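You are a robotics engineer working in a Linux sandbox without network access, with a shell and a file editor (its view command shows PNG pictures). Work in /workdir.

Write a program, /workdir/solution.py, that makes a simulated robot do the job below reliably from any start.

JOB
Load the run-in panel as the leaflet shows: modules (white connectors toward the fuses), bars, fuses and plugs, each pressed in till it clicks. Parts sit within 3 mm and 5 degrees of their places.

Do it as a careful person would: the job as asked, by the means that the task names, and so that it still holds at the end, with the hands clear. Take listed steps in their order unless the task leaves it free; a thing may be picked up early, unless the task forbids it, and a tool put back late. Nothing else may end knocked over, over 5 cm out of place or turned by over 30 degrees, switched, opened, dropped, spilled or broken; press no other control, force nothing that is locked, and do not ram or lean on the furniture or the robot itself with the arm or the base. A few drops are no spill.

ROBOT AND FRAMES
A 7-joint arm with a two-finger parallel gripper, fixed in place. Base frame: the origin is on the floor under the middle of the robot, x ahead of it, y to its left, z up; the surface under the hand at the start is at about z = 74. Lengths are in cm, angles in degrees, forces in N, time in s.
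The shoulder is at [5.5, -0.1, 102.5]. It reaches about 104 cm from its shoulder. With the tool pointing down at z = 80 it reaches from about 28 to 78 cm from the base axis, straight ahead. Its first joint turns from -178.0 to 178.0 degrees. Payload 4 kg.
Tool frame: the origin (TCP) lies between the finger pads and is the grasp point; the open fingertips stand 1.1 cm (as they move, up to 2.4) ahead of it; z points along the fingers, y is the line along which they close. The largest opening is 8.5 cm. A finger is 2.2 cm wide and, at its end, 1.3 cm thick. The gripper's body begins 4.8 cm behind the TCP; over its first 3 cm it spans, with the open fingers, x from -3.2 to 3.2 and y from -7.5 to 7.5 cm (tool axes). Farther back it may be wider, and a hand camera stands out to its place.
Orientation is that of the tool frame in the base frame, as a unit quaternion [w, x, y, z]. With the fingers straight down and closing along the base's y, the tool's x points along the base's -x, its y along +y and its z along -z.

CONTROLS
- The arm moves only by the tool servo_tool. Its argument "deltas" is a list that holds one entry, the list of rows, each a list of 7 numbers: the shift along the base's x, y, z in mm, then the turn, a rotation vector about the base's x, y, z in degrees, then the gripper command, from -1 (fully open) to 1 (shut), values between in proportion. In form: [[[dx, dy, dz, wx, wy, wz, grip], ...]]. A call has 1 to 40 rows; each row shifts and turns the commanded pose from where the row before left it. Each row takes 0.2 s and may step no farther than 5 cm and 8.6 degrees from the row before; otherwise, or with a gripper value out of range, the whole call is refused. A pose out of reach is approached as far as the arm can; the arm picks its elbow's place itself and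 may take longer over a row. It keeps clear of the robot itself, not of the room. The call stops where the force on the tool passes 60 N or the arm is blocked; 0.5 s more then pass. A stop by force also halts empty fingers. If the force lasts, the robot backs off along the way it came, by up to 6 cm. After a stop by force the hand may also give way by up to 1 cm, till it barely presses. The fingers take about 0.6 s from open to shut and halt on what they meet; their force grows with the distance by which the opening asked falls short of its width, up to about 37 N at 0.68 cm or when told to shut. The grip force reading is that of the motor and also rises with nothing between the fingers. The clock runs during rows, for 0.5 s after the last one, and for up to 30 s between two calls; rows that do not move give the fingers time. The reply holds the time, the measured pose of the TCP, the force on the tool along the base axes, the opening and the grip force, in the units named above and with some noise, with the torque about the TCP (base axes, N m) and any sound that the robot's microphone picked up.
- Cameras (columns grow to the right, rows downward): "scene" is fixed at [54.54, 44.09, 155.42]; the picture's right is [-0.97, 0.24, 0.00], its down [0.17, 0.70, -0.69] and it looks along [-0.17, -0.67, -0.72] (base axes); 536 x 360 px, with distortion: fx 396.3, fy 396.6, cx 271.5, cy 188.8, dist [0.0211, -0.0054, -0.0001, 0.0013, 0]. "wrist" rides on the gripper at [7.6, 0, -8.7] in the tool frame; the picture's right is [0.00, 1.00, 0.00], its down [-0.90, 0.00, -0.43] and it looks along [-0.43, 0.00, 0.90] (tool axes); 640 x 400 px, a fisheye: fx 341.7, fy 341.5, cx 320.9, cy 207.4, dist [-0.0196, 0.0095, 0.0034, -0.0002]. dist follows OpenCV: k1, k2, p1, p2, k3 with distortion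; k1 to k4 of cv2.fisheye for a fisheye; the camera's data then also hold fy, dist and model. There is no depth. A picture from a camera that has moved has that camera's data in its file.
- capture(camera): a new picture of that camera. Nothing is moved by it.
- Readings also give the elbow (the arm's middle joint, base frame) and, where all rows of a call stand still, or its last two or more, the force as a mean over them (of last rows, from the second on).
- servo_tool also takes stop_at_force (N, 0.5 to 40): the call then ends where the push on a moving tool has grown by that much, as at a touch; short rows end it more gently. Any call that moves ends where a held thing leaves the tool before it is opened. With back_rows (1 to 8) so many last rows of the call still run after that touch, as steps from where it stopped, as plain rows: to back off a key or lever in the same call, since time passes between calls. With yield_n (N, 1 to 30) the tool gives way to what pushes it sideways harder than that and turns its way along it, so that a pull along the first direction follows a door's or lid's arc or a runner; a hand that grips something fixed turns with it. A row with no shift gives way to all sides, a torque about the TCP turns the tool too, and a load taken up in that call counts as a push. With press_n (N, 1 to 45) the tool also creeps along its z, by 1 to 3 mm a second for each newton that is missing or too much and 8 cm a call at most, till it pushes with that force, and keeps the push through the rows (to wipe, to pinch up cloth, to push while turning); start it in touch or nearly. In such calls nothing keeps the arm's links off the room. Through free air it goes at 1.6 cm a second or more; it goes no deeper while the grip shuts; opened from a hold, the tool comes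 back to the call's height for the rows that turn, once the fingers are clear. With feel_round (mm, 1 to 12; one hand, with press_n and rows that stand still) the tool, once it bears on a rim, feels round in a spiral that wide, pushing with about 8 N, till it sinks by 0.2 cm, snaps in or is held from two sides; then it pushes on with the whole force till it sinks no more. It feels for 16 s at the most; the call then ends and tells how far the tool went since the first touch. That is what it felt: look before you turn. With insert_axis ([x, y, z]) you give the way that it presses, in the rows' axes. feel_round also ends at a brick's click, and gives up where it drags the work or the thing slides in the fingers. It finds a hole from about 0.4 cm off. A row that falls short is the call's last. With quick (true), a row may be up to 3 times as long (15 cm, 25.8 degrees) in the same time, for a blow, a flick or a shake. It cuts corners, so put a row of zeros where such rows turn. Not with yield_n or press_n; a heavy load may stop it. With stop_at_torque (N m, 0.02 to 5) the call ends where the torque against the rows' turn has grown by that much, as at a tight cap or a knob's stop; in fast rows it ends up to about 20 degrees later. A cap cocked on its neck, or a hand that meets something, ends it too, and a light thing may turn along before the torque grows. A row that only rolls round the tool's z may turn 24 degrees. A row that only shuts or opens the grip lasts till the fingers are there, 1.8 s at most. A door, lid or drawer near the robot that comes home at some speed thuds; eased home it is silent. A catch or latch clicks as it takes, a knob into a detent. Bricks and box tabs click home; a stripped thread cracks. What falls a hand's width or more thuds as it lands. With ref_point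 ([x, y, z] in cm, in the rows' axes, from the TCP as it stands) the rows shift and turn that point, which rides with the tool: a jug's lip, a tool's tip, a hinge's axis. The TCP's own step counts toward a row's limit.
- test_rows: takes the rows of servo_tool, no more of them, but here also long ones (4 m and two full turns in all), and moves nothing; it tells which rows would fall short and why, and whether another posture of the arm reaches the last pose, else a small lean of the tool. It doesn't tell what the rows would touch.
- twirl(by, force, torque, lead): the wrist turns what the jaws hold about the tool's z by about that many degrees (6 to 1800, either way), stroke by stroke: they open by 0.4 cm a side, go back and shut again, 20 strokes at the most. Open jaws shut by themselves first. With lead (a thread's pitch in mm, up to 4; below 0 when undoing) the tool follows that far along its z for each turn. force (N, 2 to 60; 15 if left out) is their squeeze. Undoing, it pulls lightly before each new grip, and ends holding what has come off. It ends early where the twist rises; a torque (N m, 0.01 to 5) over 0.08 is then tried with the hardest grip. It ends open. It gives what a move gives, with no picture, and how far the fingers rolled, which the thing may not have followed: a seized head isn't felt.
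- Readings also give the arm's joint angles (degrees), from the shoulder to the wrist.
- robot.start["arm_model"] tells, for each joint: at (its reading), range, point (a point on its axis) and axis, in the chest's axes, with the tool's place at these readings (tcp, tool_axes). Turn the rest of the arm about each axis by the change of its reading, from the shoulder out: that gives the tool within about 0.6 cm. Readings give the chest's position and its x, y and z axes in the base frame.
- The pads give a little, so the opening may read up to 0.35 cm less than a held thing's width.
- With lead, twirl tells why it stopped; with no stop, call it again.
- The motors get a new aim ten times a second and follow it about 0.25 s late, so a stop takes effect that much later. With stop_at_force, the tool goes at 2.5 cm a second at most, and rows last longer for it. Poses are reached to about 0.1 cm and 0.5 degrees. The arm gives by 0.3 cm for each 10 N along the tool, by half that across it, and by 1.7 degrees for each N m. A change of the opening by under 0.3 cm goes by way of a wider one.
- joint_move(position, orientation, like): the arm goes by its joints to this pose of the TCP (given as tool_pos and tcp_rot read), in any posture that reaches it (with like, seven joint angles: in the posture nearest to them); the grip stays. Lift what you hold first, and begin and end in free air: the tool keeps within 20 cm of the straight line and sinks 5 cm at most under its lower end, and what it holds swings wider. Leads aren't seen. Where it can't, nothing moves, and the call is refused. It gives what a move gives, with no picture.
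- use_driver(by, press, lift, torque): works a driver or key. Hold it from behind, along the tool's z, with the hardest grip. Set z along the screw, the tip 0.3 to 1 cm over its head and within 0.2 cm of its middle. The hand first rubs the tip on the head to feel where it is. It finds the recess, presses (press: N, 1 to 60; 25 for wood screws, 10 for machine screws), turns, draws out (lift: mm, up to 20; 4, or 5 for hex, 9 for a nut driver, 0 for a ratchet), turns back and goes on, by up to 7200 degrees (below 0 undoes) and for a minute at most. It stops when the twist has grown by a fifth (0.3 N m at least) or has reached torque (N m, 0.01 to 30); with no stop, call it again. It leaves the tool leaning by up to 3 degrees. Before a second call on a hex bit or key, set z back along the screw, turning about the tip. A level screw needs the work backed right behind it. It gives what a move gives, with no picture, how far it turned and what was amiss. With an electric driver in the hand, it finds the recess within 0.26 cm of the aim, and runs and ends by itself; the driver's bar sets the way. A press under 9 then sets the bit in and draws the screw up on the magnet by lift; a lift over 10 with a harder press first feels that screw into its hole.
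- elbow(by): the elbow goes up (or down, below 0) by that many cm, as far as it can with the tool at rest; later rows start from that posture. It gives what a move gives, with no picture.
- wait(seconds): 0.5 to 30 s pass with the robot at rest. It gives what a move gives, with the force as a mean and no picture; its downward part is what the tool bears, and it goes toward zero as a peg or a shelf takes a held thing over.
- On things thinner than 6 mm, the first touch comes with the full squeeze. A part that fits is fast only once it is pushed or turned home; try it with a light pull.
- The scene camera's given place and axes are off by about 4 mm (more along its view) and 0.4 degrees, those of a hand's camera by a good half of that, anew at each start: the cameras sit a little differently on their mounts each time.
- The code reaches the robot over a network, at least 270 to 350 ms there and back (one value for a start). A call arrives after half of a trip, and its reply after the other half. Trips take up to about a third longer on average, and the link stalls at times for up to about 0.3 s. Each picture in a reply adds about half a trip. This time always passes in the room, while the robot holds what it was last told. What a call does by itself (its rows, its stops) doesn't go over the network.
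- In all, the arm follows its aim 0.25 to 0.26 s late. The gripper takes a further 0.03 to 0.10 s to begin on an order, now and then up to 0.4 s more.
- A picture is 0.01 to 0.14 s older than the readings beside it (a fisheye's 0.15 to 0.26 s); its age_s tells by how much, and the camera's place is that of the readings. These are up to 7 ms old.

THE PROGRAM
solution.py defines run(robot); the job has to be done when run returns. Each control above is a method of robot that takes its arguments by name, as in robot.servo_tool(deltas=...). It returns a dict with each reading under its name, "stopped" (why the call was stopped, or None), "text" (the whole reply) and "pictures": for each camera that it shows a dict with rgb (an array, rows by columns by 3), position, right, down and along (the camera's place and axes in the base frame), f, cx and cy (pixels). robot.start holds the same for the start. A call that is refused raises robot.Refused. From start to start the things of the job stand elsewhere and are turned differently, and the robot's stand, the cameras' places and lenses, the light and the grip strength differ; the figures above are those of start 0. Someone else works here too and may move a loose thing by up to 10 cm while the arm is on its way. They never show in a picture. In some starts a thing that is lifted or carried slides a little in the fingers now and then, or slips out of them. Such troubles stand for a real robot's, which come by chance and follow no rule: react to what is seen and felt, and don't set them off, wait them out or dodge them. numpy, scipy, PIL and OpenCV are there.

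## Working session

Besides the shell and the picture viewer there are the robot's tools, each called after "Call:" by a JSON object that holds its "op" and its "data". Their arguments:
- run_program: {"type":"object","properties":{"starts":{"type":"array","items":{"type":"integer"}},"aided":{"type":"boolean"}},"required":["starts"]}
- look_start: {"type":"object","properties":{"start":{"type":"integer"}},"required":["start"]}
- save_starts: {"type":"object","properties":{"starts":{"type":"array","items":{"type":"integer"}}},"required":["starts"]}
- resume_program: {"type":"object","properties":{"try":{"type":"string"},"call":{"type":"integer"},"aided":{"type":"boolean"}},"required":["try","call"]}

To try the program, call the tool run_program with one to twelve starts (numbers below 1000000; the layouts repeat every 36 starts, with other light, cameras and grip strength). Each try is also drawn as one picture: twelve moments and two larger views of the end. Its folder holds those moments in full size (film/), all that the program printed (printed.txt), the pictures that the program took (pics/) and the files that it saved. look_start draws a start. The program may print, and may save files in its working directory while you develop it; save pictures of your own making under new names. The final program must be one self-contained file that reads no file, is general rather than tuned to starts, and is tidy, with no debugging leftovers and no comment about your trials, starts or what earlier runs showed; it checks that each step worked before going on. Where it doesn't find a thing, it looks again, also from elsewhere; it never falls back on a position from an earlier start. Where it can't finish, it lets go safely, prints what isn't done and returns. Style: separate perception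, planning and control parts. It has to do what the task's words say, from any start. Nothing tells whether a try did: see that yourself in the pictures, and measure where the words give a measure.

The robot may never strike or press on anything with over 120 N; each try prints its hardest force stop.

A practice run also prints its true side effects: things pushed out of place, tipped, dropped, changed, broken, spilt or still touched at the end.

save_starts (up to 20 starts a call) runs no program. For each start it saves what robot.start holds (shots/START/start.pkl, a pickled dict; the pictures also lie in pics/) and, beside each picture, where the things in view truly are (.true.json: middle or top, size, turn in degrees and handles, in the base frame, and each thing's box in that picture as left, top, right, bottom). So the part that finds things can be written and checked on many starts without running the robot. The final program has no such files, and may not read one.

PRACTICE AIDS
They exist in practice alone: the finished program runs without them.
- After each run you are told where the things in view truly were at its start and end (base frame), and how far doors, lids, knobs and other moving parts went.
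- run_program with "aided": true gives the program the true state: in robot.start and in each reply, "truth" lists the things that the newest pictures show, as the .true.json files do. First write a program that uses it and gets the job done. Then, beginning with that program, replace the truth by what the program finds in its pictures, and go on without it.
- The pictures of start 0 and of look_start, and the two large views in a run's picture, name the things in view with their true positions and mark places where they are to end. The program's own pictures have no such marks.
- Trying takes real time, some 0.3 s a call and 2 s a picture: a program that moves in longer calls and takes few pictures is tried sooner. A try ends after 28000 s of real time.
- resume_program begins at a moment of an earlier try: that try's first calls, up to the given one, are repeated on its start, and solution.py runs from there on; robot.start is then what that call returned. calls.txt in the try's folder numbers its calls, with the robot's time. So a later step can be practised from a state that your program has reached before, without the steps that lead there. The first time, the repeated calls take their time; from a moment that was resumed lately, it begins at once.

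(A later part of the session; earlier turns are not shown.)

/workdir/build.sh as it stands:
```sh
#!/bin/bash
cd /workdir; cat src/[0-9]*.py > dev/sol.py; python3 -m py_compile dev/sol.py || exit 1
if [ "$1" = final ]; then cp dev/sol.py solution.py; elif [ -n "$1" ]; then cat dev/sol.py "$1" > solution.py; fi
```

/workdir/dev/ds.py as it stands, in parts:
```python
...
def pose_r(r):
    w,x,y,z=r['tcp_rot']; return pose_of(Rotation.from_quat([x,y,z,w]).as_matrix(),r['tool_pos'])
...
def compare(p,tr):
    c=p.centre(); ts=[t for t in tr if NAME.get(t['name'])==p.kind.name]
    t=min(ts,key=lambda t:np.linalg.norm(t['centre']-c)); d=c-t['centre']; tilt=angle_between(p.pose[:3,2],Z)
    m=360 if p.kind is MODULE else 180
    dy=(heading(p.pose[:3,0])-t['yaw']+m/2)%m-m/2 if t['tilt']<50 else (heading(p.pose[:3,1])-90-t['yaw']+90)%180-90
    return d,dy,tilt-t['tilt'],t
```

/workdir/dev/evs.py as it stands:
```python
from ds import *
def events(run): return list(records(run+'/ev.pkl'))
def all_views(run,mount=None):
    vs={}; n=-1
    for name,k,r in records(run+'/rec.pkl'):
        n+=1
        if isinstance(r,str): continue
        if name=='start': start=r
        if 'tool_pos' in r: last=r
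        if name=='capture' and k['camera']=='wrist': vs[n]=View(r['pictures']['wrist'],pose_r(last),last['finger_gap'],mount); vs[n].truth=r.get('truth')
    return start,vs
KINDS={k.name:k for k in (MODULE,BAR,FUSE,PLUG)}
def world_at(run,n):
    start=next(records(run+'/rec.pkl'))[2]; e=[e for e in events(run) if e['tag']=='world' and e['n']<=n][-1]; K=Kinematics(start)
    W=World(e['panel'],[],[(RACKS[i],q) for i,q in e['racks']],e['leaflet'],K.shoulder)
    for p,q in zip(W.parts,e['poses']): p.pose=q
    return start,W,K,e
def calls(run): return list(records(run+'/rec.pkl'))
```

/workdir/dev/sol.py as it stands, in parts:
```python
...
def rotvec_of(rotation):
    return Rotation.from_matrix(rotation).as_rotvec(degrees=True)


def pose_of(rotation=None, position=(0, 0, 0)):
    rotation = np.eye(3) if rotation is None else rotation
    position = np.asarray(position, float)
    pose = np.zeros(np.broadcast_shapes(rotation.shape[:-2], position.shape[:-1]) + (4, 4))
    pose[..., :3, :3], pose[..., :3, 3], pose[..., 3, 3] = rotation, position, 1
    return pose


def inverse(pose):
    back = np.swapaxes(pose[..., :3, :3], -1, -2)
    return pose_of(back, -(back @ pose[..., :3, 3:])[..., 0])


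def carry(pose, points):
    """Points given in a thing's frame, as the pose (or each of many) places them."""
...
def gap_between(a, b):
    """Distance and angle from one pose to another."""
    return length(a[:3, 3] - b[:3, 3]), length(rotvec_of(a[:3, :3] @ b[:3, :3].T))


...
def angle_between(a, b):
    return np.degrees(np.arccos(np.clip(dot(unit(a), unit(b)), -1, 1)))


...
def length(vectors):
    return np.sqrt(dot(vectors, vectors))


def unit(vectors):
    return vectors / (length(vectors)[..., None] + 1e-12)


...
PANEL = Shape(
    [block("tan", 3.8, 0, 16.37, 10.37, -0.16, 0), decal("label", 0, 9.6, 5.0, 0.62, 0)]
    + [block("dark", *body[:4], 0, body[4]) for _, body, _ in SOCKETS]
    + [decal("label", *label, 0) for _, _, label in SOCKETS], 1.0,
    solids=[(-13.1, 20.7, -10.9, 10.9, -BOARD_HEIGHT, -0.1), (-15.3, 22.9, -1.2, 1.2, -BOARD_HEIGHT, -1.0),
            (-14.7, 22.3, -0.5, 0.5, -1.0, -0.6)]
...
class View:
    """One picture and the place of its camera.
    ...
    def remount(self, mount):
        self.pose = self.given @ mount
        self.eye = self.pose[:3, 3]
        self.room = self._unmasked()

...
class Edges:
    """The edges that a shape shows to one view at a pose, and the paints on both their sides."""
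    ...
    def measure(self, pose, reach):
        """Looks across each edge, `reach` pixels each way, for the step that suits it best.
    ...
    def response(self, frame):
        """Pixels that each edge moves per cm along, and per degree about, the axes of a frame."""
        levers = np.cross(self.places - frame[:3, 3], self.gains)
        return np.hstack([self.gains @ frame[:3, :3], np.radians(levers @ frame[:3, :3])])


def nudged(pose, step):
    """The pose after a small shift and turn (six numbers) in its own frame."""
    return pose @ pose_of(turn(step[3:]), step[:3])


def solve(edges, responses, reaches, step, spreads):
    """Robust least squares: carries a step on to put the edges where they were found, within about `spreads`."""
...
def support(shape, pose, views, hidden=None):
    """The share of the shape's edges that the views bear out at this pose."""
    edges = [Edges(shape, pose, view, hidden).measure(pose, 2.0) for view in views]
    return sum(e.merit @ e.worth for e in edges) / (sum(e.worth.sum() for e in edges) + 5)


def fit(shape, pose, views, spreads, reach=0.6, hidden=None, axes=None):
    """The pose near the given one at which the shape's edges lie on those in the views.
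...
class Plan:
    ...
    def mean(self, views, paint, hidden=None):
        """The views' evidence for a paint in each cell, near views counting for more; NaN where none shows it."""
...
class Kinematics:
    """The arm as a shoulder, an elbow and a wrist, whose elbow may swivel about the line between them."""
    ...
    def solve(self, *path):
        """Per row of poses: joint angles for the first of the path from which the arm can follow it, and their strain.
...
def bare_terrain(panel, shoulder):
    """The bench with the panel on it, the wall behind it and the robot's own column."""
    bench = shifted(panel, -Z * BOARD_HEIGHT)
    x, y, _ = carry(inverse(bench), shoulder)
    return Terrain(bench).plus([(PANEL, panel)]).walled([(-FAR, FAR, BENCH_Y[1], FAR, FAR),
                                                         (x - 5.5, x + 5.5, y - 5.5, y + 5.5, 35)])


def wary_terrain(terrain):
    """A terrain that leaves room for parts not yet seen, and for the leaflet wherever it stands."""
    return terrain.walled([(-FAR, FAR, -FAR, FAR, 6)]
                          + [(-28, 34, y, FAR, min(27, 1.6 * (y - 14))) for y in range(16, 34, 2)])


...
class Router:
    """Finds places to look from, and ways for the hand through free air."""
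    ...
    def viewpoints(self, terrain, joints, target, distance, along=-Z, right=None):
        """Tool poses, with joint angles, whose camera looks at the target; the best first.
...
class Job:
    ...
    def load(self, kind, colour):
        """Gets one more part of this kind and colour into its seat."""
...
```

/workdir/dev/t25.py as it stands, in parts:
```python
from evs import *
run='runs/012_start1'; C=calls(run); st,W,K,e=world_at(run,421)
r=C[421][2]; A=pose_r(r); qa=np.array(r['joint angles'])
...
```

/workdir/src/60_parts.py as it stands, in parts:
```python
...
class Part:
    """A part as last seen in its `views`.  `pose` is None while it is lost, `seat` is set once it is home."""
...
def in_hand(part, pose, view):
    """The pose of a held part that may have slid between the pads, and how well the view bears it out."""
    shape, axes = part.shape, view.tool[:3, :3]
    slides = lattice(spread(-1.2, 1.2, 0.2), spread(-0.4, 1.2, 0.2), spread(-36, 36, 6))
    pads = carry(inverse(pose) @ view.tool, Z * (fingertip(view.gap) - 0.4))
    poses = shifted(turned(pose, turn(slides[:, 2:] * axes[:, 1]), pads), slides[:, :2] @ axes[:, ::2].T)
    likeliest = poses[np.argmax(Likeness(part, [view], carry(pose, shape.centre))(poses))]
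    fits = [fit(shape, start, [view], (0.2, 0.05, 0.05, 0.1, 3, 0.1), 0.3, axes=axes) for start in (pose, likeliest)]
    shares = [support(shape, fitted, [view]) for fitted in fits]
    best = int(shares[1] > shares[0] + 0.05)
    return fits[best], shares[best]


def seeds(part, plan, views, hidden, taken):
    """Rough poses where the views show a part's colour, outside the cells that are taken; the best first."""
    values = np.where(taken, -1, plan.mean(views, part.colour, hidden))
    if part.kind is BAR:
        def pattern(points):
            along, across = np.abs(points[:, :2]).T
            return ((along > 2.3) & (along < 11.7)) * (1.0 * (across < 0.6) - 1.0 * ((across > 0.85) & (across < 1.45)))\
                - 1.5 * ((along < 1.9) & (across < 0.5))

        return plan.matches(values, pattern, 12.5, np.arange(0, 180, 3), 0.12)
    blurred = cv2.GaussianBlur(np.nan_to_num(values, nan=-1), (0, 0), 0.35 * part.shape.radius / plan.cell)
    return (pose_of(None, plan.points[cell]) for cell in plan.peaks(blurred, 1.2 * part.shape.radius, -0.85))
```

```bash
cd /workdir && python3 - <<'E'
p='src/60_parts.py'; s=open(p).read()
old=s[s.index("    fits = [fit(shape, start, [view], (0.2, 0.05"):s.index("def seeds(")]
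s=s.replace(old,'''    firm, loose = (0.2, 0.05, 0.05, 0.1, 3, 0.1), (0.3, 0.08, 0.3, 2.5, 5, 2.5)
    fits = [fit(shape, start, [view], spreads, 0.3, axes=axes)
            for start, spreads in ((pose, firm), (pose, loose), (likeliest, firm), (likeliest, loose))]
    shares = np.array([support(shape, fitted, [view]) for fitted in fits])
    best = np.argmax(shares - [0, 0.05, 0.05, 0.07])
    return fits[best], shares[best]


''')
open(p,'w').write(s)
E
./build.sh; cat > dev/t30.py <<'E'
from evs import *
rows=[]
for run in sorted(glob.glob('runs/'+sys.argv[1]+'_start*')):
    ev=[e for e in events(run) if e['tag']=='inhand']; _,vs=all_views(run)
    for e in ev:
        v=vs[e['n']]; v.remount(e['mount']); p=Part(KINDS[e['kind']],e['colour'])
        new,sh=in_hand(p,e['prior'],v); out=[]
        for q in (e['pose'],new):
            p.pose=q
            try: d,dy,dt,t=compare(p,v.truth)
            except Exception: d=None; break
            out.append((d,dy,dt,support(p.shape,q,[v])))
        if d is None or length(d)>3: continue
        rows.append((e['kind'],*out[0][0],*out[1][0]))
        if max(length(o[0]) for o in out)>.25 or gap_between(e['pose'],new)[0]>.1 or gap_between(e['pose'],new)[1]>2 or sh<.3: print(run[9:],e['n'],p.name,' -> '.join(f'{o[0].round(2)} y{o[1]:.0f} t{o[2]:.0f} sh{o[3]:.2f}' for o in out),'tilt',t['tilt'])
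for k in KINDS:
    a=np.array([r[1:] for r in rows if r[0]==k]); 
    if len(a): print(k,len(a),a.mean(0).round(2),a.std(0).round(2))
E
OMP_NUM_THREADS=1 python3 dev/t30.py 012
```

```text
start1 45 green module [ 0.01 -0.18 -0.2 ] y0 t-1 sh0.44 -> [ 0.01 -0.18 -0.2 ] y0 t-1 sh0.44 tilt 1
start1 264 red module [0.02 0.22 0.23] y0 t1 sh0.47 -> [0.02 0.22 0.23] y0 t1 sh0.47 tilt 1
start1 269 red module [-0.06  0.19  0.22] y0 t-2 sh0.45 -> [-0.02  0.09  0.08] y0 t-3 sh0.51 tilt 3
start1 526 bar [-0.03  0.12  0.24] y0 t1 sh0.62 -> [-0.03  0.12  0.24] y0 t1 sh0.62 tilt 0
start17 353 purple fuse [-0.   -0.06  0.08] y0 t-4 sh0.35 -> [-0.02  0.14  0.01] y1 t-1 sh0.44 tilt 5
start17 407 yellow plug [-0.02  0.08 -0.02] y-0 t-1 sh0.57 -> [-0.02  0.19 -0.17] y0 t0 sh0.66 tilt 2
start25 362 pink fuse [ 0.04 -0.    0.11] y1 t-7 sh0.17 -> [ 0.04 -0.    0.11] y1 t-7 sh0.17 tilt 7
start25 444 orange fuse [ 0.05 -0.07  0.05] y1 t-4 sh0.25 -> [ 0.07  0.08 -0.01] y0 t-2 sh0.41 tilt 5
start25 558 purple fuse [-0.08  0.06  0.04] y-2 t-4 sh0.39 -> [ 0.06  0.23 -0.02] y-1 t-1 sh0.48 tilt 4
start25 563 purple fuse [-0.13 -0.02  0.01] y-2 t-4 sh0.39 -> [-0.04  0.1  -0.03] y-1 t-2 sh0.45 tilt 4
start25 607 yellow plug [ 0.04  0.01 -0.  ] y0 t-1 sh0.49 -> [ 0.11  0.09 -0.13] y-0 t-2 sh0.54 tilt 2
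start25 612 yellow plug [-0.02  0.   -0.05] y0 t-3 sh0.47 -> [ 0.06  0.08 -0.19] y-0 t-2 sh0.54 tilt 3
start26 38 green module [-0.1  -0.12  0.34] y0 t1 sh0.44 -> [ 0.17  0.08 -0.09] y-0 t-0 sh0.54 tilt 1
start26 43 green module [ 0.3   0.28 -0.44] y0 t2 sh0.51 -> [ 0.02  0.04 -0.02] y0 t-1 sh0.53 tilt 3
start26 157 blue module [-0.03 -0.24 -0.12] y0 t1 sh0.58 -> [-0.03 -0.24 -0.12] y0 t1 sh0.58 tilt 0
start26 358 pink fuse [-0.03 -0.05  0.05] y-1 t-4 sh0.38 -> [0.1  0.12 0.  ] y0 t1 sh0.51 tilt 4
start26 404 orange fuse [ 0.1   0.04 -0.01] y1 t-3 sh0.55 -> [ 0.21  0.11 -0.05] y0 t-1 sh0.60 tilt 4
start26 448 purple fuse [ 0.01 -0.02  0.06] y1 t-5 sh0.38 -> [ 0.14  0.19 -0.  ] y1 t-2 sh0.44 tilt 5
start26 500 yellow plug [ 0.03 -0.05 -0.13] y0 t-1 sh0.45 -> [ 0.06 -0.07 -0.27] y-0 t-1 sh0.52 tilt 1
start27 97 green module [-0.06 -0.23 -0.17] y-0 t-0 sh0.37 -> [-0.06 -0.23 -0.17] y-0 t-0 sh0.37 tilt 1
start27 103 green module [ 0.02 -0.32 -0.31] y0 t0 sh0.38 -> [ 0.02 -0.32 -0.31] y0 t0 sh0.38 tilt 1
start27 126 green module [-0.03 -0.19 -0.17] y-0 t1 sh0.37 -> [-0.03 -0.19 -0.17] y-0 t1 sh0.37 tilt 0
start27 148 green module [ 0.01 -0.22 -0.26] y-0 t0 sh0.43 -> [ 0.01 -0.22 -0.26] y-0 t0 sh0.43 tilt 0
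start27 167 blue module [-0.05 -0.18 -0.18] y0 t1 sh0.51 -> [-0.05 -0.18 -0.18] y0 t1 sh0.51 tilt 0
start27 208 blue module [-0.    0.16 -0.21] y-0 t1 sh0.47 -> [-0.    0.16 -0.21] y-0 t1 sh0.47 tilt 0
start27 228 red module [ 0.03 -0.17 -0.22] y-0 t2 sh0.48 -> [ 0.03 -0.17 -0.22] y-0 t2 sh0.48 tilt 0
start27 248 red module [ 0.01  0.22 -0.19] y-0 t1 sh0.46 -> [ 0.01  0.22 -0.19] y-0 t1 sh0.46 tilt 0
start27 253 red module [ 0.01  0.23 -0.2 ] y-0 t-1 sh0.48 -> [ 0.01  0.23 -0.2 ] y-0 t-1 sh0.48 tilt 1
start27 279 red module [-0.05  0.22 -0.17] y-0 t-1 sh0.45 -> [-0.05  0.22 -0.17] y-0 t-1 sh0.45 tilt 1
start27 319 bar [-0.03  0.24 -0.17] y-0 t-1 sh0.58 -> [-0.03  0.24 -0.17] y-0 t-1 sh0.58 tilt 1
start27 324 bar [-0.05  0.26 -0.13] y0 t0 sh0.61 -> [-0.05  0.26 -0.13] y0 t0 sh0.61 tilt 0
start4 360 pink fuse [-0.12 -0.03  0.05] y-2 t-4 sh0.35 -> [-0.05  0.07  0.02] y-1 t-2 sh0.40 tilt 5
start4 430 purple fuse [-0.2  -0.15 -0.1 ] y88 t1 sh0.43 -> [-0.2  -0.15 -0.1 ] y88 t1 sh0.43 tilt 90
start6 486 purple fuse [-0.05  0.06  0.12] y-1 t-3 sh0.46 -> [0.1  0.21 0.06] y-1 t-1 sh0.51 tilt 3
start6 534 yellow plug [0.   0.04 0.02] y-0 t1 sh0.51 -> [ 0.03  0.02 -0.11] y-0 t1 sh0.56 tilt 0
start7 92 green module [-0.04 -0.02 -0.01] y37 t0 sh0.29 -> [-0.04 -0.02 -0.01] y37 t0 sh0.29 tilt 89
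module 95 [-0.    0.   -0.05  0.   -0.   -0.05] [0.06 0.12 0.11 0.05 0.12 0.09]
bar 23 [-0.    0.05 -0.03 -0.    0.05 -0.03] [0.05 0.1  0.09 0.05 0.1  0.09]
fuse 49 [-0.01  0.    0.02  0.01  0.03  0.01] [0.07 0.06 0.08 0.08 0.08 0.08]
plug 10 [ 0.   -0.01 -0.04  0.02  0.01 -0.11] [0.05 0.06 0.05 0.06 0.09 0.08]
```

```bash
cd /workdir && grep -h "INSERTED" runs/012_start27/log.txt | cut -c1-70 | head -12; cat > dev/t31.py <<'E'
from evs import *
for run in sorted(glob.glob('runs/'+sys.argv[1]+'_start*')):
    E=events(run); ev=[e for e in E if e['tag']=='inhand' and e['kind']=='module']; _,vs=all_views(run); rows=[]
    for e in ev:
        v=vs[e['n']]; v.remount(e['mount']); p=Part(KINDS[e['kind']],e['colour']); ax=v.tool[:3,:3]; r=[]
        for sp in (None,(0.2, 0.05, 0.05, 0.1, 3, 0.1),(0.2, 0.05, 0.005, 0.1, 3, 0.1),(0.3, 0.08, 0.3, 2.5, 5, 2.5)):
            p.pose=e['prior'] if sp is None else fit(p.shape,e['prior'],[v],sp,.3,axes=ax)
            d=compare(p,v.truth)[0]@ax; r+=[*d,support(p.shape,p.pose,[v])]
        rows.append(r)
    a=np.array(rows); P=[e for e in E if e['tag']=='world'][0]['panel']; M=ev[0]['mount']
    print(run[9:],len(a),'panel z',P[2,3].round(2),'mount',M[:3,3].round(2),rotvec_of(M[:3,:3]).round(2),'f',v.lens.focal.round(1)); m=np.median(a,0).reshape(4,4); sd=(np.median(np.abs(a-np.median(a,0)),0)*1.5).reshape(4,4)
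    for x,y in zip(m,sd): print('     ',x.round(2),y.round(2))
E
OMP_NUM_THREADS=1 python3 dev/t31.py 012
```

```text
  INSERTED green module [-0.14 -0.07  0.08] [ 0.  -0.3 -0.1] ['snap']
  INSERTED green module [ 0.35  0.09 -0.  ] [ 0.2 -1.3  0.2] ['snap']
  INSERTED green module [ 0.21 -0.03  0.03] [-0.1 -0.  -0.3] ['snap']
  INSERTED blue module [ 0.16 -0.01  0.06] [-0.   0.5 -0.1] ['snap']
  INSERTED blue module [-0.15 -0.05  0.17] [-0.5  0.  -0.1] ['snap']
  INSERTED blue module [-0.13 -0.01  0.1 ] [ 0.1 -0.1  0. ] ['snap']
  INSERTED red module [ 0.1  -0.01  0.04] [ 0.   0.5 -0.1] ['snap']
  INSERTED red module [-0.23 -0.01  0.06] [0.3 0.8 0. ] ['snap']
  INSERTED red module [-0.18 -0.03  0.09] [-0.3 -0.3 -0.1] ['snap']
  INSERTED bar [0.11 0.05 0.19] [ 0.2  0.  -0. ] ['snap']
  INSERTED bar [-0.26 -0.02  0.03] [-0.1 -0.2 -0.4] ['snap']
start1 15 panel z 75.38 mount [ 0.14  0.03 -0.35] [ 0.02 -0.2   0.03] f [341.7 341.5]
      [-0.04 -0.    0.05  0.35] [0.07 0.04 0.09 0.05]
      [-0.08  0.03  0.06  0.46] [0.08 0.05 0.09 0.05]
      [-0.07  0.02  0.05  0.46] [0.07 0.03 0.09 0.05]
      [-0.18  0.03  0.19  0.48] [0.06 0.05 0.07 0.04]
start17 9 panel z 75.38 mount [-0.06  0.13  0.54] [-0.06  0.16 -0.09] f [341.7 341.5]
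      [-0.09 -0.04  0.03  0.36] [0.04 0.01 0.02 0.04]
      [-0.1  -0.01  0.05  0.48] [0.06 0.02 0.02 0.05]
      [-0.09 -0.02  0.03  0.48] [0.09 0.02 0.02 0.04]
      [-0.18 -0.02  0.14  0.48] [0.04 0.05 0.06 0.04]
start25 9 panel z 75.44 mount [0.09 0.02 0.09] [-0.32 -0.09 -0.07] f [341.7 341.5]
      [ 0.01  0.01 -0.03  0.42] [0.07 0.04 0.01 0.13]
      [-0.01  0.01 -0.    0.53] [0.05 0.08 0.01 0.05]
      [-0.01  0.   -0.03  0.53] [0.08 0.07 0.01 0.06]
      [-0.11  0.01  0.11  0.53] [0.04 0.09 0.06 0.04]
start26 13 panel z 75.36 mount [ 0.12 -0.06 -0.42] [-0.2   0.07  0.02] f [341.7 341.5]
      [-0.07  0.02  0.03  0.39] [0.12 0.05 0.12 0.13]
      [-0.11  0.    0.04  0.58] [0.11 0.03 0.12 0.05]
      [-0.1   0.    0.03  0.58] [0.11 0.03 0.12 0.04]
      [-0.18  0.    0.11  0.58] [0.11 0.03 0.04 0.05]
start27 13 panel z 75.26 mount [0.03 0.33 0.44] [-0.23  0.17  0.22] f [341.7 341.5]
      [-0.16 -0.02  0.17  0.33] [0.04 0.05 0.04 0.1 ]
      [-0.19  0.01  0.18  0.44] [0.04 0.03 0.03 0.05]
      [-0.19  0.01  0.17  0.44] [0.05 0.04 0.04 0.05]
      [-0.27  0.01  0.27  0.46] [0.06 0.04 0.09 0.03]
start4 11 panel z 75.4 mount [ 0.06 -0.18 -0.25] [-0.   -0.16  0.17] f [341.7 341.5]
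      [-0.06 -0.01  0.01  0.39] [0.08 0.03 0.05 0.12]
      [-0.11  0.02  0.03  0.52] [0.05 0.04 0.05 0.05]
      [-0.1   0.02  0.01  0.53] [0.07 0.04 0.05 0.04]
      [-0.17  0.03  0.13  0.52] [0.07 0.04 0.04 0.05]
start6 11 panel z 75.42 mount [0.25 0.01 0.51] [ 0.01 -0.06  0.  ] f [341.7 341.5]
      [-0.06  0.02  0.01  0.29] [0.07 0.03 0.06 0.14]
      [-0.1   0.06  0.02  0.51] [0.03 0.05 0.05 0.07]
      [-0.09  0.07  0.01  0.51] [0.05 0.05 0.06 0.07]
      [-0.1   0.06  0.07  0.52] [0.05 0.04 0.09 0.07]
start7 14 panel z 75.41 mount [ 0.27  0.01 -0.26] [-0.16 -0.14 -0.08] f [341.7 341.5]
      [-0.03 -0.01  0.04  0.38] [0.03 0.03 0.04 0.13]
      [-0.05  0.02  0.06  0.57] [0.03 0.04 0.04 0.08]
      [-0.04  0.02  0.04  0.56] [0.02 0.04 0.04 0.07]
      [-0.09  0.02  0.11  0.6 ] [0.04 0.04 0.08 0.05]
```

```bash
cd /workdir && cat > dev/t32.py <<'E'
from evs import *
import sol
def cal(panel,views,zs=1,n=(12, 9, 6, 4, 3, 2, 2)):
    spreads = (2, 2, zs, 0.003, 0.003, 3, 0.4, 0.4, 0.4, 0.5, 0.5, 0.5); step = np.zeros(12)
    for reach in n:
        pose = nudged(panel, step[:6])
        for view in views: view.remount(nudged(np.eye(4), step[6:]))
        edges = [Edges(PANEL, pose, view).measure(pose, reach) for view in views]
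        responses = [np.hstack([e.response(pose), -e.response(e.view.pose)]) for e in edges]
        step = solve(edges, responses, [reach] * len(views), step, spreads)
    P=nudged(panel, step[:6]); M=nudged(np.eye(4), step[6:])
    for view in views: view.remount(M)
    return P,M,edges
for run in sys.argv[1:]:
    E=events(run); P=[e for e in E if e['tag']=='world'][0]; _,vs=all_views(run); vs=[v for n,v in vs.items() if n<=P['n']]; P=P['panel'].copy()
    print(run,len(vs))
    for name,z,zs,n,sel in (('as is',P[2,3],1,(12,9,6,4,3,2,2),vs),('long',P[2,3],1,(12,9,6,4,3,2,2,2,2,2,2,2),vs),('first4',75.4,1,(12,9,6,4,3,2,2),vs[:4]),('fixed',75.4,.001,(12,9,6,4,3,2,2),vs)):
        P[2,3]=z; Q,M,ed=cal(P,sel,zs,n)
        print('  ',name,Q[:3,3].round(2),M[:3,3].round(2),rotvec_of(M[:3,:3]).round(2),f'sup {support(PANEL,Q,vs):.3f}',[round(float(np.sqrt(np.average(e.offsets**2,weights=e.merit+1e-9))),2) for e in ed if len(e.offsets)>20])
    print('   per view shift',[ (inverse(Q)@fit(PANEL,Q,[v],(.3,.3,.3,.003,.003,.5),.15))[:3,3].round(2).tolist() for v in vs[:4]])
    print('   views',[(round(angle_between(v.pose[:3,2],-Z)),round(angle_between(v.tool[:3,2],-Z))) for v in vs])
E
OMP_NUM_THREADS=1 python3 dev/t32.py runs/012_start27 runs/012_start26 runs/012_start25
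```

```text
runs/012_start27 12
   as is [39.    0.79 75.26] [0.03 0.33 0.44] [-0.23  0.17  0.22] sup 0.484 [0.34, 0.41, 0.5, 0.46, 0.35, 0.46, 0.42, 0.54, 0.51, 0.39]
   long [39.    0.79 75.26] [0.03 0.33 0.44] [-0.23  0.17  0.22] sup 0.484 [0.34, 0.41, 0.5, 0.47, 0.35, 0.46, 0.42, 0.54, 0.51, 0.39]
   first4 [39.   0.8 75.1] [0.18 0.36 0.58] [-0.28 -0.04 -0.33] sup 0.437 [0.32, 0.4, 0.49, 0.42]
   fixed [38.98  0.82 75.4 ] [0.01 0.28 0.3 ] [-0.27  0.17  0.18] sup 0.481 [0.33, 0.39, 0.45, 0.6, 0.36, 0.44, 0.42, 0.54, 0.51, 0.38]
   per view shift [[-0.0, -0.02, 0.01], [0.02, 0.0, -0.01], [-0.02, -0.0, 0.0], [0.1, 0.0, 0.03]]
   views [(12, 37), (25, 44), (12, 35), (25, 51), (0, 26), (0, 25), (0, 25), (0, 26), (0, 26), (0, 26), (0, 26), (0, 26)]
runs/012_start26 12
   as is [ 42.33 -27.09  75.36] [ 0.12 -0.06 -0.42] [-0.2   0.07  0.02] sup 0.596 [0.33, 0.37, 0.82, 0.31, 0.32, 0.35, 0.46, 0.4, 0.43, 0.42]
   long [ 42.33 -27.08  75.36] [ 0.12 -0.06 -0.42] [-0.2   0.07  0.02] sup 0.596 [0.33, 0.37, 0.83, 0.31, 0.32, 0.35, 0.46, 0.4, 0.43, 0.42]
   first4 [ 42.3  -27.06  75.4 ] [ 0.1  -0.08 -0.47] [-0.2   0.15 -0.28] sup 0.582 [0.3, 0.37, 0.81, 0.3]
   fixed [ 42.32 -27.08  75.4 ] [ 0.12 -0.08 -0.47] [-0.22  0.08  0.03] sup 0.596 [0.32, 0.35, 0.84, 0.33, 0.33, 0.35, 0.45, 0.41, 0.44, 0.42]
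   per view shift [[-0.01, 0.0, 0.02], [0.0, -0.01, 0.01], [-0.03, 0.12, -0.03], [0.0, -0.01, -0.03]]
   views [(12, 34), (25, 50), (0, 25), (25, 38), (0, 26), (0, 25), (0, 26), (0, 25), (0, 25), (0, 26), (0, 25), (0, 25)]
runs/012_start25 12
   as is [ 38.71 -23.43  75.44] [0.09 0.02 0.09] [-0.32 -0.09 -0.07] sup 0.601 [0.32, 0.32, 0.31, 0.33, 0.37, 0.45, 0.49, 0.38, 0.48, 0.45]
   long [ 38.71 -23.43  75.44] [0.09 0.02 0.09] [-0.32 -0.09 -0.07] sup 0.601 [0.32, 0.32, 0.31, 0.34, 0.37, 0.42, 0.49, 0.38, 0.48, 0.45]
   first4 [ 38.72 -23.43  75.45] [0.05 0.06 0.1 ] [-0.22 -0.01  0.01] sup 0.600 [0.3, 0.32, 0.31, 0.31]
   fixed [ 38.71 -23.43  75.4 ] [0.08 0.02 0.13] [-0.32 -0.08 -0.07] sup 0.600 [0.34, 0.33, 0.31, 0.34, 0.35, 0.42, 0.49, 0.38, 0.49, 0.46]
   per view shift [[-0.02, -0.0, -0.02], [-0.01, -0.0, 0.03], [-0.0, -0.01, 0.0], [-0.0, 0.01, -0.0]]
   views [(12, 24), (25, 50), (12, 30), (25, 38), (0, 25), (0, 25), (0, 26), (0, 25), (0, 25), (0, 25), (1, 25), (0, 25)]
```

```bash
cd /workdir && cat > dev/t33.py <<'E'
from evs import *
for run in sys.argv[1:]:
    E=events(run); P=[e for e in E if e['tag']=='world'][0]; M=[e for e in E if 'mount' in e][0]['mount']; C=calls(run); _,vs=all_views(run,M); Q=P['panel']; ref=None
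    print(run)
    for n,v in vs.items():
        if n>P['n']: break
        r=inverse(v.tool)@v.given; ref=r if ref is None else ref; d=inverse(ref)@r
        e=Edges(PANEL,Q,v).measure(Q,3.); 
        if len(e.offsets)<20: continue
        st=solve([e],[-e.response(v.pose)],[3.],np.zeros(6),(.3,.3,.3,.5,.5,.5))
        print('  ',n,d[:3,3].round(2),rotvec_of(d[:3,:3]).round(2),'age',C[n][2]['pictures']['wrist'].get('age_s'),'corr',st.round(2),np.round(C[n-1][2]['joint angles']).astype(int),C[n-1][2]['t'],C[n][2].get('t'))
print(C[n][2].keys(),C[n][2]['text'][:300])
E
OMP_NUM_THREADS=1 python3 dev/t33.py runs/012_start27 runs/012_start26
```

```text
runs/012_start27
   2 [0. 0. 0.] [0. 0. 0.] age 0.199 corr [-0.01  0.01  0.    0.    0.04  0.03] [-55  23  -1 127 -38  57 153] 5.1 None
   4 [-0.02 -0.04  0.07] [-0.11  0.1   0.15] age 0.222 corr [ 0.05  0.01 -0.02  0.   -0.08 -0.06] [ 16  47 -22  88  29  92 157] 10.1 None
   6 [-0.01 -0.03 -0.  ] [-0.01  0.01  0.16] age 0.21 corr [-0.03 -0.01 -0.   -0.05 -0.01  0.03] [-12  50 -21  72  13  96 159] 12.9 None
   8 [ 0.02  0.09 -0.07] [-0.02  0.02  0.03] age 0.214 corr [-0.03 -0.01  0.05  0.05  0.03  0.06] [-50  46   0  95 -30  83 157] 16.6 None
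   10 [ 0.01  0.04 -0.01] [-0.02  0.14  0.17] age 0.222 corr [-0.02  0.02  0.06  0.01 -0.01 -0.07] [  0   9  -3 122 -28  61 124] 22.9 None
   18 [-0.01  0.06 -0.02] [-0.    0.03  0.18] age 0.216 corr [ 0.01  0.03  0.    0.08 -0.01 -0.08] [ -5  25  -2  98 -30  54  91] 34.9 None
   22 [ 0.03  0.02 -0.06] [-0.05  0.04  0.14] age 0.225 corr [-0.06  0.07  0.03  0.12  0.05  0.04] [-37  38  -1  74 -25  76 114] 40.5 None
   25 [-0.09  0.06  0.02] [-0.    0.13  0.07] age 0.208 corr [-0.03  0.    0.02  0.08 -0.02 -0.02] [-54  56   1  38 -26  84  87] 44.7 None
   27 [ 0.1  -0.01  0.03] [-0.37 -0.54  0.18] age 0.203 corr [-0.05  0.04 -0.05 -0.01  0.16  0.04] [-76  41  -1  68 -25  78 112] 47.6 None
   29 [-0.02  0.01  0.01] [0.03 0.03 0.21] age 0.218 corr [-0.03  0.01  0.03  0.03  0.02  0.02] [-64  24  -2  99 -18  75 140] 50.7 None
runs/012_start26
   2 [0. 0. 0.] [0. 0. 0.] age 0.217 corr [ 0.02  0.03  0.02  0.08 -0.03 -0.05] [  18   25   36  126   37   34 -129] 4.9 None
   4 [0.02 0.01 0.03] [-0.04  0.02 -0.15] age 0.207 corr [-0.03  0.02 -0.    0.01  0.05  0.03] [   0   49    3   86   38   80 -148] 8.9 None
   6 [ 0.08  0.2  -0.  ] [-0.19  0.04 -0.06] age 0.203 corr [ 0.02 -0.1  -0.03 -0.01 -0.02 -0.  ] [ -25   56   35   55  -19  100 -156] 13.5 None
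   8 [ 0.1   0.09 -0.  ] [-0.   -0.06 -0.09] age 0.209 corr [-0.04 -0.01 -0.01 -0.01  0.11  0.  ] [ -59   52   21   69  -35   97 -160] 16.6 None
   10 [ 0.01 -0.01  0.01] [-0.16  0.   -0.08] age 0.227 corr [ 0.06 -0.04  0.02 -0.03 -0.08 -0.07] [  -1   40    1   71   12   91 -150] 23.1 None
   12 [ 0.02 -0.05 -0.05] [-0.04 -0.05  0.  ] age 0.215 corr [ 0.    0.03 -0.02  0.02  0.02 -0.04] [  20   52    1   47   23   91 -111] 26.7 None
   14 [ 0.08 -0.02  0.04] [ 0.    0.   -0.13] age 0.217 corr [ 0.04  0.08 -0.01 -0.02 -0.02 -0.14] [  0  54   0  42  21  68 -55] 31.3 None
   16 [0.03 0.01 0.04] [ 0.07  0.1  -0.12] age 0.227 corr [-0.04  0.09  0.12  0.14  0.11  0.01] [-14  43   1  65  26  68 -84] 34.5 None
   18 [-0.    0.05  0.03] [ 0.11  0.03 -0.08] age 0.228 corr [ 0.03  0.02  0.01  0.   -0.02  0.02] [-39  46   4  59  23  76 -94] 37.3 None
   26 [-0.01 -0.    0.03] [-0.07  0.17  0.06] age 0.217 corr [ 0.03  0.02  0.09 -0.02  0.    0.01] [ -48   27    4   93   21   74 -127] 51.6 None
dict_keys(['stopped', 'text', 'taken', 'truth', 'pictures']) taken
```

```bash
cd /workdir && cat > dev/t34.py <<'E'
from evs import *
D={}
for run in sorted(glob.glob('runs/'+sys.argv[1]+'_start*'))[:5]:
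    C=calls(run); st=C[0][2]; cam=inverse(pose_r(st))@View(st['pictures']['wrist']).given
    for n in range(1,len(C)-1):
        if C[n][0]=='capture' and not isinstance(C[n-1][2],str) and 'tool_pos' in C[n-1][2]:
            p=C[n][2]['pictures']['wrist']; T=pose_of(Rotation.from_matrix(np.array([p[k] for k in('right','down','along')]).T).as_matrix(),p['position'])@inverse(cam)
            still=C[n-1][0]=='servo_tool' and not np.any(np.array(C[n-1][1]['deltas'][0])[:,:6])
            D.setdefault('prev '+C[n-1][0]+' still'*still,[]).append(gap_between(T,pose_r(C[n-1][2])))
            if C[n-1][0]=='joint_move':
                k=C[n-1][1]; G=pose_r(dict(tcp_rot=k['orientation'],tool_pos=k['position'])); D.setdefault('aim vs capture',[]).append(gap_between(T,G)); D.setdefault('aim vs reply',[]).append(gap_between(pose_r(C[n-1][2]),G))
            if C[n+1][0]=='servo_tool' and not np.any(np.array(C[n+1][1]['deltas'][0])[:,:6]): D.setdefault('next still after '+C[n-1][0],[]).append(gap_between(T,pose_r(C[n+1][2])))
for k,a in D.items(): print(k,len(a),np.percentile(a,[10,50,90,100],axis=0).T.round(2).tolist())
E
OMP_NUM_THREADS=1 python3 dev/t34.py 012
```

```text
prev joint_move 339 [[0.03, 0.08, 0.12, 0.21], [0.06, 0.12, 0.21, 0.66]]
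aim vs capture 339 [[0.04, 0.07, 0.12, 0.21], [0.12, 0.23, 0.35, 0.45]]
aim vs reply 339 [[0.02, 0.05, 0.08, 0.13], [0.12, 0.22, 0.35, 0.48]]
next still after joint_move 101 [[0.03, 0.07, 0.12, 0.13], [0.07, 0.11, 0.34, 0.59]]
prev servo_tool 110 [[0.03, 0.07, 0.11, 0.13], [0.05, 0.1, 0.17, 0.25]]
prev servo_tool still 74 [[0.03, 0.06, 0.09, 0.12], [0.05, 0.11, 0.17, 0.23]]
next still after servo_tool 1 [[0.03, 0.03, 0.03, 0.03], [0.1, 0.1, 0.1, 0.1]]
```

```bash
cd /workdir && cat > dev/t35.py <<'E'
from evs import *
run='runs/012_start27'; E=events(run); P=[e for e in E if e['tag']=='world'][0]; M=[e for e in E if 'mount' in e][0]['mount']; _,vs=all_views(run,M); Q=P['panel']; v0=vs[2]; import copy
def mk(target,dist,along,right):
    a=Q[:3,:3]@unit(np.array(along,float)); r=Q[:3,:3]@np.array(right,float); r=unit(r-a*(r@a)); v=copy.copy(v0)
    v.given=pose_of(np.array([r,np.cross(a,r),a]).T,carry(Q,target)-dist*a); v.tool=v.given@inverse(v0.given)@v0.tool; v.remount(np.eye(4)); return v
def info(v):
    e=Edges(PANEL,Q,v)
    if len(e.points)<10: return np.zeros((12,12))
    e.measure(Q,2.); A=np.hstack([e.response(Q),-e.response(v.pose)]); B=e.response(v.pose); w=.05/.4**2
    S=np.diag(np.array([.035]*3+[.06]*3)**-2.)
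    return w*A.T@A-w*w*A.T@B@np.linalg.solve(S+w*B.T@B,B.T@A)
def rep(name,views):
    N=sum(map(info,views))+np.diag(np.array((2,2,1,.003,.003,3,.4,.4,.4,.5,.5,.5))**-2.); Cv=np.linalg.inv(N)
    cam=inverse(v0.tool)@v0.given; p=carry(inverse(cam),[0,0,2.]); J=np.hstack([np.eye(3),-np.radians(np.cross(np.eye(3),p)).T*-1]); J=cam[:3,:3]@J
    print(name,'panel',np.sqrt(np.diag(Cv))[[0,1,2,5]].round(3),'tcp',np.sqrt(np.diag(J@Cv[6:,6:]@J.T)).round(3),[round(angle_between(v.tool[:3,2],-Z)) for v in views[:8]])
real=list(vs.values())[:12]; sv=real[4:]; c=PANEL.centre
rep('real',real)
S=(Y,X,-Y,-X)
rep('ideal now',[mk(c-3*s,25,.45*s-Z,np.cross(s,Z)) for s in S]+sv)
rep('flip',[mk(c-3*s,25,.45*s-Z,-np.cross(s,Z)) for s in S]+sv)
rep('side',[mk(c-3*s,25,.6*s-Z,s*k) for s,k in zip(S,(1,1,-1,-1))]+sv)
rep('side near',[mk(c-3*s,18,.6*s-Z,s*k) for s,k in zip(S,(1,1,-1,-1))]+sv)
rep('side .8',[mk(c-3*s,20,.8*s-Z,s*k) for s,k in zip(S,(1,1,-1,-1))]+sv)
rep('now+2side',[mk(c-3*s,25,.45*s-Z,np.cross(s,Z)) for s in S]+[mk(c,18,.7*s-Z,X) for s in (X,-X)]+sv)
rep('now+4side',[mk(c-3*s,25,.45*s-Z,np.cross(s,Z)) for s in S]+[mk(c,18,.7*s-Z,k*X) for s in (X,-X) for k in(1,-1)]+sv)
E
OMP_NUM_THREADS=1 python3 dev/t35.py; python3 - <<'E'
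import json,glob
print({t['centre'][2] for s in range(36) for f in glob.glob(f'/workdir/shots/{s}/pics/*.true.json') for t in json.load(open(f))['things'] if 'carrier' in t['name']})
E
```

```text
real panel [0.024 0.025 0.102 0.059] tcp [0.072 0.025 0.079] [37, 44, 35, 51, 26, 25, 25, 26]
ideal now panel [0.021 0.019 0.097 0.058] tcp [0.072 0.023 0.072] [50, 50, 50, 50, 26, 25, 25, 26]
flip panel [0.021 0.019 0.099 0.058] tcp [0.024 0.023 0.098] [1, 1, 1, 1, 26, 25, 25, 26]
side panel [0.025 0.025 0.042 0.05 ] tcp [0.032 0.027 0.038] [39, 39, 39, 39, 26, 25, 25, 26]
side near panel [0.023 0.023 0.039 0.049] tcp [0.029 0.023 0.035] [39, 39, 39, 39, 26, 25, 25, 26]
side .8 panel [0.023 0.023 0.032 0.047] tcp [0.027 0.023 0.03 ] [45, 45, 45, 45, 26, 25, 25, 26]
now+2side panel [0.016 0.017 0.041 0.047] tcp [0.03  0.018 0.033] [50, 50, 50, 50, 42, 42, 26, 25]
now+4side panel [0.013 0.014 0.031 0.043] tcp [0.021 0.014 0.026] [50, 50, 50, 50, 42, 42, 42, 42]
set()
```

```bash
cd /workdir && cat >> dev/t35.py <<'E'
print()
for k in (1,-1):
  rep('2+2',[mk(c-3*s,23,.45*s-Z,np.cross(s,Z)) for s in (X,-X)]+[mk(c-3*s,20,.8*s-Z,k*X) for s in (X,-X)]+sv)
  rep('2+2flip',[mk(c,25,-.3*s-Z,np.cross(s,Z)) for s in (X,-X)]+[mk(c-3*s,20,.8*s-Z,k*X) for s in (X,-X)]+sv)
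  rep('3+2',[mk(c,22,-Z,-k*X)]+[mk(c,22,.3*s-Z,np.cross(s,Z)) for s in (X,-X)]+[mk(c-3*s,20,.8*s-Z,k*X) for s in (X,-X)]+sv)
rep('side X',[mk(c-3*s,20,.8*s-Z,k*X) for s in (X,-X) for k in(1,-1)]+sv)
rep('diag',[mk(c-3*s,20,.8*s-Z,unit(np.array(r))) for s in (X,-X) for r in((1,.7,0),(1,-.7,0))]+sv)
rep('diag6',[mk(c-3*s,20,.8*s-Z,unit(np.array(r))) for s in (X,-X) for r in((1,1.2,0),(1,0,0),(1,-1.2,0))]+sv)
K=Kinematics(calls(run)[0][2]); R=Router(K,inverse(v0.tool)@v0.given)
for s_ in (0,1,27):
  st=pickle.load(open(f'shots/{s_}/start.pkl','rb')); K=Kinematics(st); R=Router(K,inverse(v0.tool)@v0.given)
  Q=[e for e in events({0:'runs/011_start0',1:'runs/012_start1',27:run}[s_]) if e['tag']=='world'][0]['panel']; T=wary_terrain(bare_terrain(Q,K.shoulder)); print(carry(inverse(Q),K.shoulder))
  for s in (X,-X):
    for r in ((1,0,0),(-1,0,0),(0,1,0),(0,-1,0)):
        al=Q[:3,:3]@unit(.8*s-Z); ri=Q[:3,:3]@np.array(r,float); vp=R.viewpoints(T,np.array(st['joint angles']),carry(Q,c-3*s),21,al,ri)
        cam=vp[0][0]@R.camera; print('  ',s[0],r,round(angle_between(cam[:3,2],al)),round(angle_between(cam[:3,0],ri)),(cam[:3,:3].T@-Z).round(2),vp[0][1].round())
E
OMP_NUM_THREADS=1 python3 dev/t35.py | tail -n +9
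```

```text
2+2 panel [0.019 0.02  0.041 0.047] tcp [0.031 0.02  0.034] [50, 50, 45, 45, 26, 25, 25, 26]
2+2flip panel [0.019 0.02  0.043 0.048] tcp [0.025 0.021 0.04 ] [9, 9, 45, 45, 26, 25, 25, 26]
3+2 panel [0.016 0.017 0.042 0.047] tcp [0.027 0.018 0.036] [25, 42, 42, 45, 45, 26, 25, 25]
2+2 panel [0.017 0.019 0.04  0.049] tcp [0.029 0.019 0.034] [50, 50, 45, 45, 26, 25, 25, 26]
2+2flip panel [0.018 0.02  0.042 0.05 ] tcp [0.024 0.02  0.039] [9, 9, 45, 45, 26, 25, 25, 26]
3+2 panel [0.016 0.017 0.042 0.048] tcp [0.027 0.017 0.036] [25, 42, 42, 45, 45, 26, 25, 25]
side X panel [0.017 0.018 0.032 0.045] tcp [0.021 0.018 0.029] [45, 45, 45, 45, 26, 25, 25, 26]
diag panel [0.019 0.021 0.032 0.044] tcp [0.024 0.02  0.029] [28, 58, 58, 28, 26, 25, 25, 26]
diag6 panel [0.016 0.018 0.026 0.041] tcp [0.02  0.017 0.024] [22, 45, 61, 61, 45, 22, 26, 25]Traceback (most recent call last):
  File "/workdir/dev/t35.py", line 37, in <module>
    Q=[e for e in events({0:'runs/011_start0',1:'runs/012_start1',27:run}[s_]) if e['tag']=='world'][0]['panel']; T=wary_terrain(bare_terrain(Q,K.shoulder)); print(carry(inverse(Q),K.shoulder))
                  ~~~~~~^^^^^^^^^^^^^^^^^^^^^^^^^^^^^^^^^^^^^^^^^^^^^^^^^^^^^^
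  File "/workdir/dev/evs.py", line 2, in events
    def events(run): return list(records(run+'/ev.pkl'))
                            ~~~~^^^^^^^^^^^^^^^^^^^^^^^^
  File "/workdir/dev/rec.py", line 26, in records
    f=open(path,'rb')
FileNotFoundError: [Errno 2] No such file or directory: 'runs/011_start0/ev.pkl'
```

```bash
cd /workdir && sed -i "s/for s_ in (0,1,27):/for s_ in (4,1,27):/; s#{0:'runs/011_start0'#{4:'runs/012_start4'#" dev/t35.py; OMP_NUM_THREADS=1 python3 dev/t35.py | tail -n +19
```

```text
[  1.452 -49.737  27.074]
   1.0 (1, 0, 0) 16 25 [-0.42 -0.07  0.91] [ -2.  36.  25. 111.  32.  31. -50.]
   1.0 (-1, 0, 0) 27 19 [0.21 0.   0.98] [ -16.   65.   50.   54.  -25.   96. -158.]
   1.0 (0, 1, 0) 10 21 [-0.32 -0.56  0.77] [-28.  29.  -0. 113.  36.  31.  32.]
   1.0 (0, -1, 0) 16 15 [0.   0.42 0.91] [ -17.   66.    0.   55.   35.   97. -141.]
   -1.0 (1, 0, 0) 10 54 [ 0.32 -0.56  0.77] [-69.  39.  -0.  93. -27.  53.  -8.]
   -1.0 (-1, 0, 0) 16 27 [-0.37 -0.21  0.91] [ -61.   56.   -0.   57.  -11.   89. -142.]
   -1.0 (0, 1, 0) 16 86 [-0.42 -0.07  0.91] [ -65.   60.   -0.   51.  -16.   96. -157.]
   -1.0 (0, -1, 0) 10 10 [-0.11 -0.63  0.77] [-61.  47.  -0.  73. -11.  72. -63.]
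[  5.778 -42.993  27.085]
   1.0 (1, 0, 0) 14 27 [-0.42 -0.07  0.91] [ 35.  27.  -0. 128.  67.  33. -79.]
   1.0 (-1, 0, 0) 29 31 [0.1  0.18 0.98] [  31.   62.   34.   58.  -11.   98. -155.]
   1.0 (0, 1, 0) 1 0 [-0.   -0.64  0.77] [ 21.  34.  -0. 100.  17.  53.  58.]
   1.0 (0, -1, 0) 14 0 [0.   0.42 0.91] [  40.   55.   -0.   82.   37.   83. -148.]
   -1.0 (1, 0, 0) 1 75 [ 0.22 -0.6   0.77] [-20.  28.   0. 113. -28.  40. -31.]
   -1.0 (-1, 0, 0) 14 27 [-0.42 -0.07  0.91] [ -14.   53.    0.   67.  -12.   89. -148.]
   -1.0 (0, 1, 0) 21 63 [-0.42 -0.    0.91] [ -14.   48.   20.   84.  -37.   82. -157.]
   -1.0 (0, -1, 0) 1 0 [-0.   -0.64  0.77] [-16.  32.  -0. 103. -18.  51. -61.]
[  0.823 -32.991  27.224]
   1.0 (1, 0, 0) 1 90 [-0.   -0.64  0.77] [ 20.  23.  -0. 121.  20.  43.  54.]
   1.0 (-1, 0, 0) 14 27 [ 0.42 -0.07  0.91] [ 15.  42.  -0.  92.  11.  76. 143.]
   1.0 (0, 1, 0) 1 0 [-0.   -0.64  0.77] [ 20.  23.  -0. 121.  20.  43.  54.]
   1.0 (0, -1, 0) 21 63 [0.42 0.   0.91] [ 14.  40. -23. 105.  36.  73. 147.]
   -1.0 (1, 0, 0) 21 25 [ 0.4  -0.14  0.91] [-43.  26.   0. 124. -41.  45.  81.]
   -1.0 (-1, 0, 0) 29 31 [-0.1   0.18  0.98] [-43.  53. -38.  83.  12.  85. 155.]
   -1.0 (0, 1, 0) 14 0 [-0.    0.42  0.91] [-60.  51. -19.  97. -21.  72. 146.]
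   -1.0 (0, -1, 0) 1 0 [-0.   -0.64  0.77] [-28.  25.  -0. 117. -18.  46. -49.]
```

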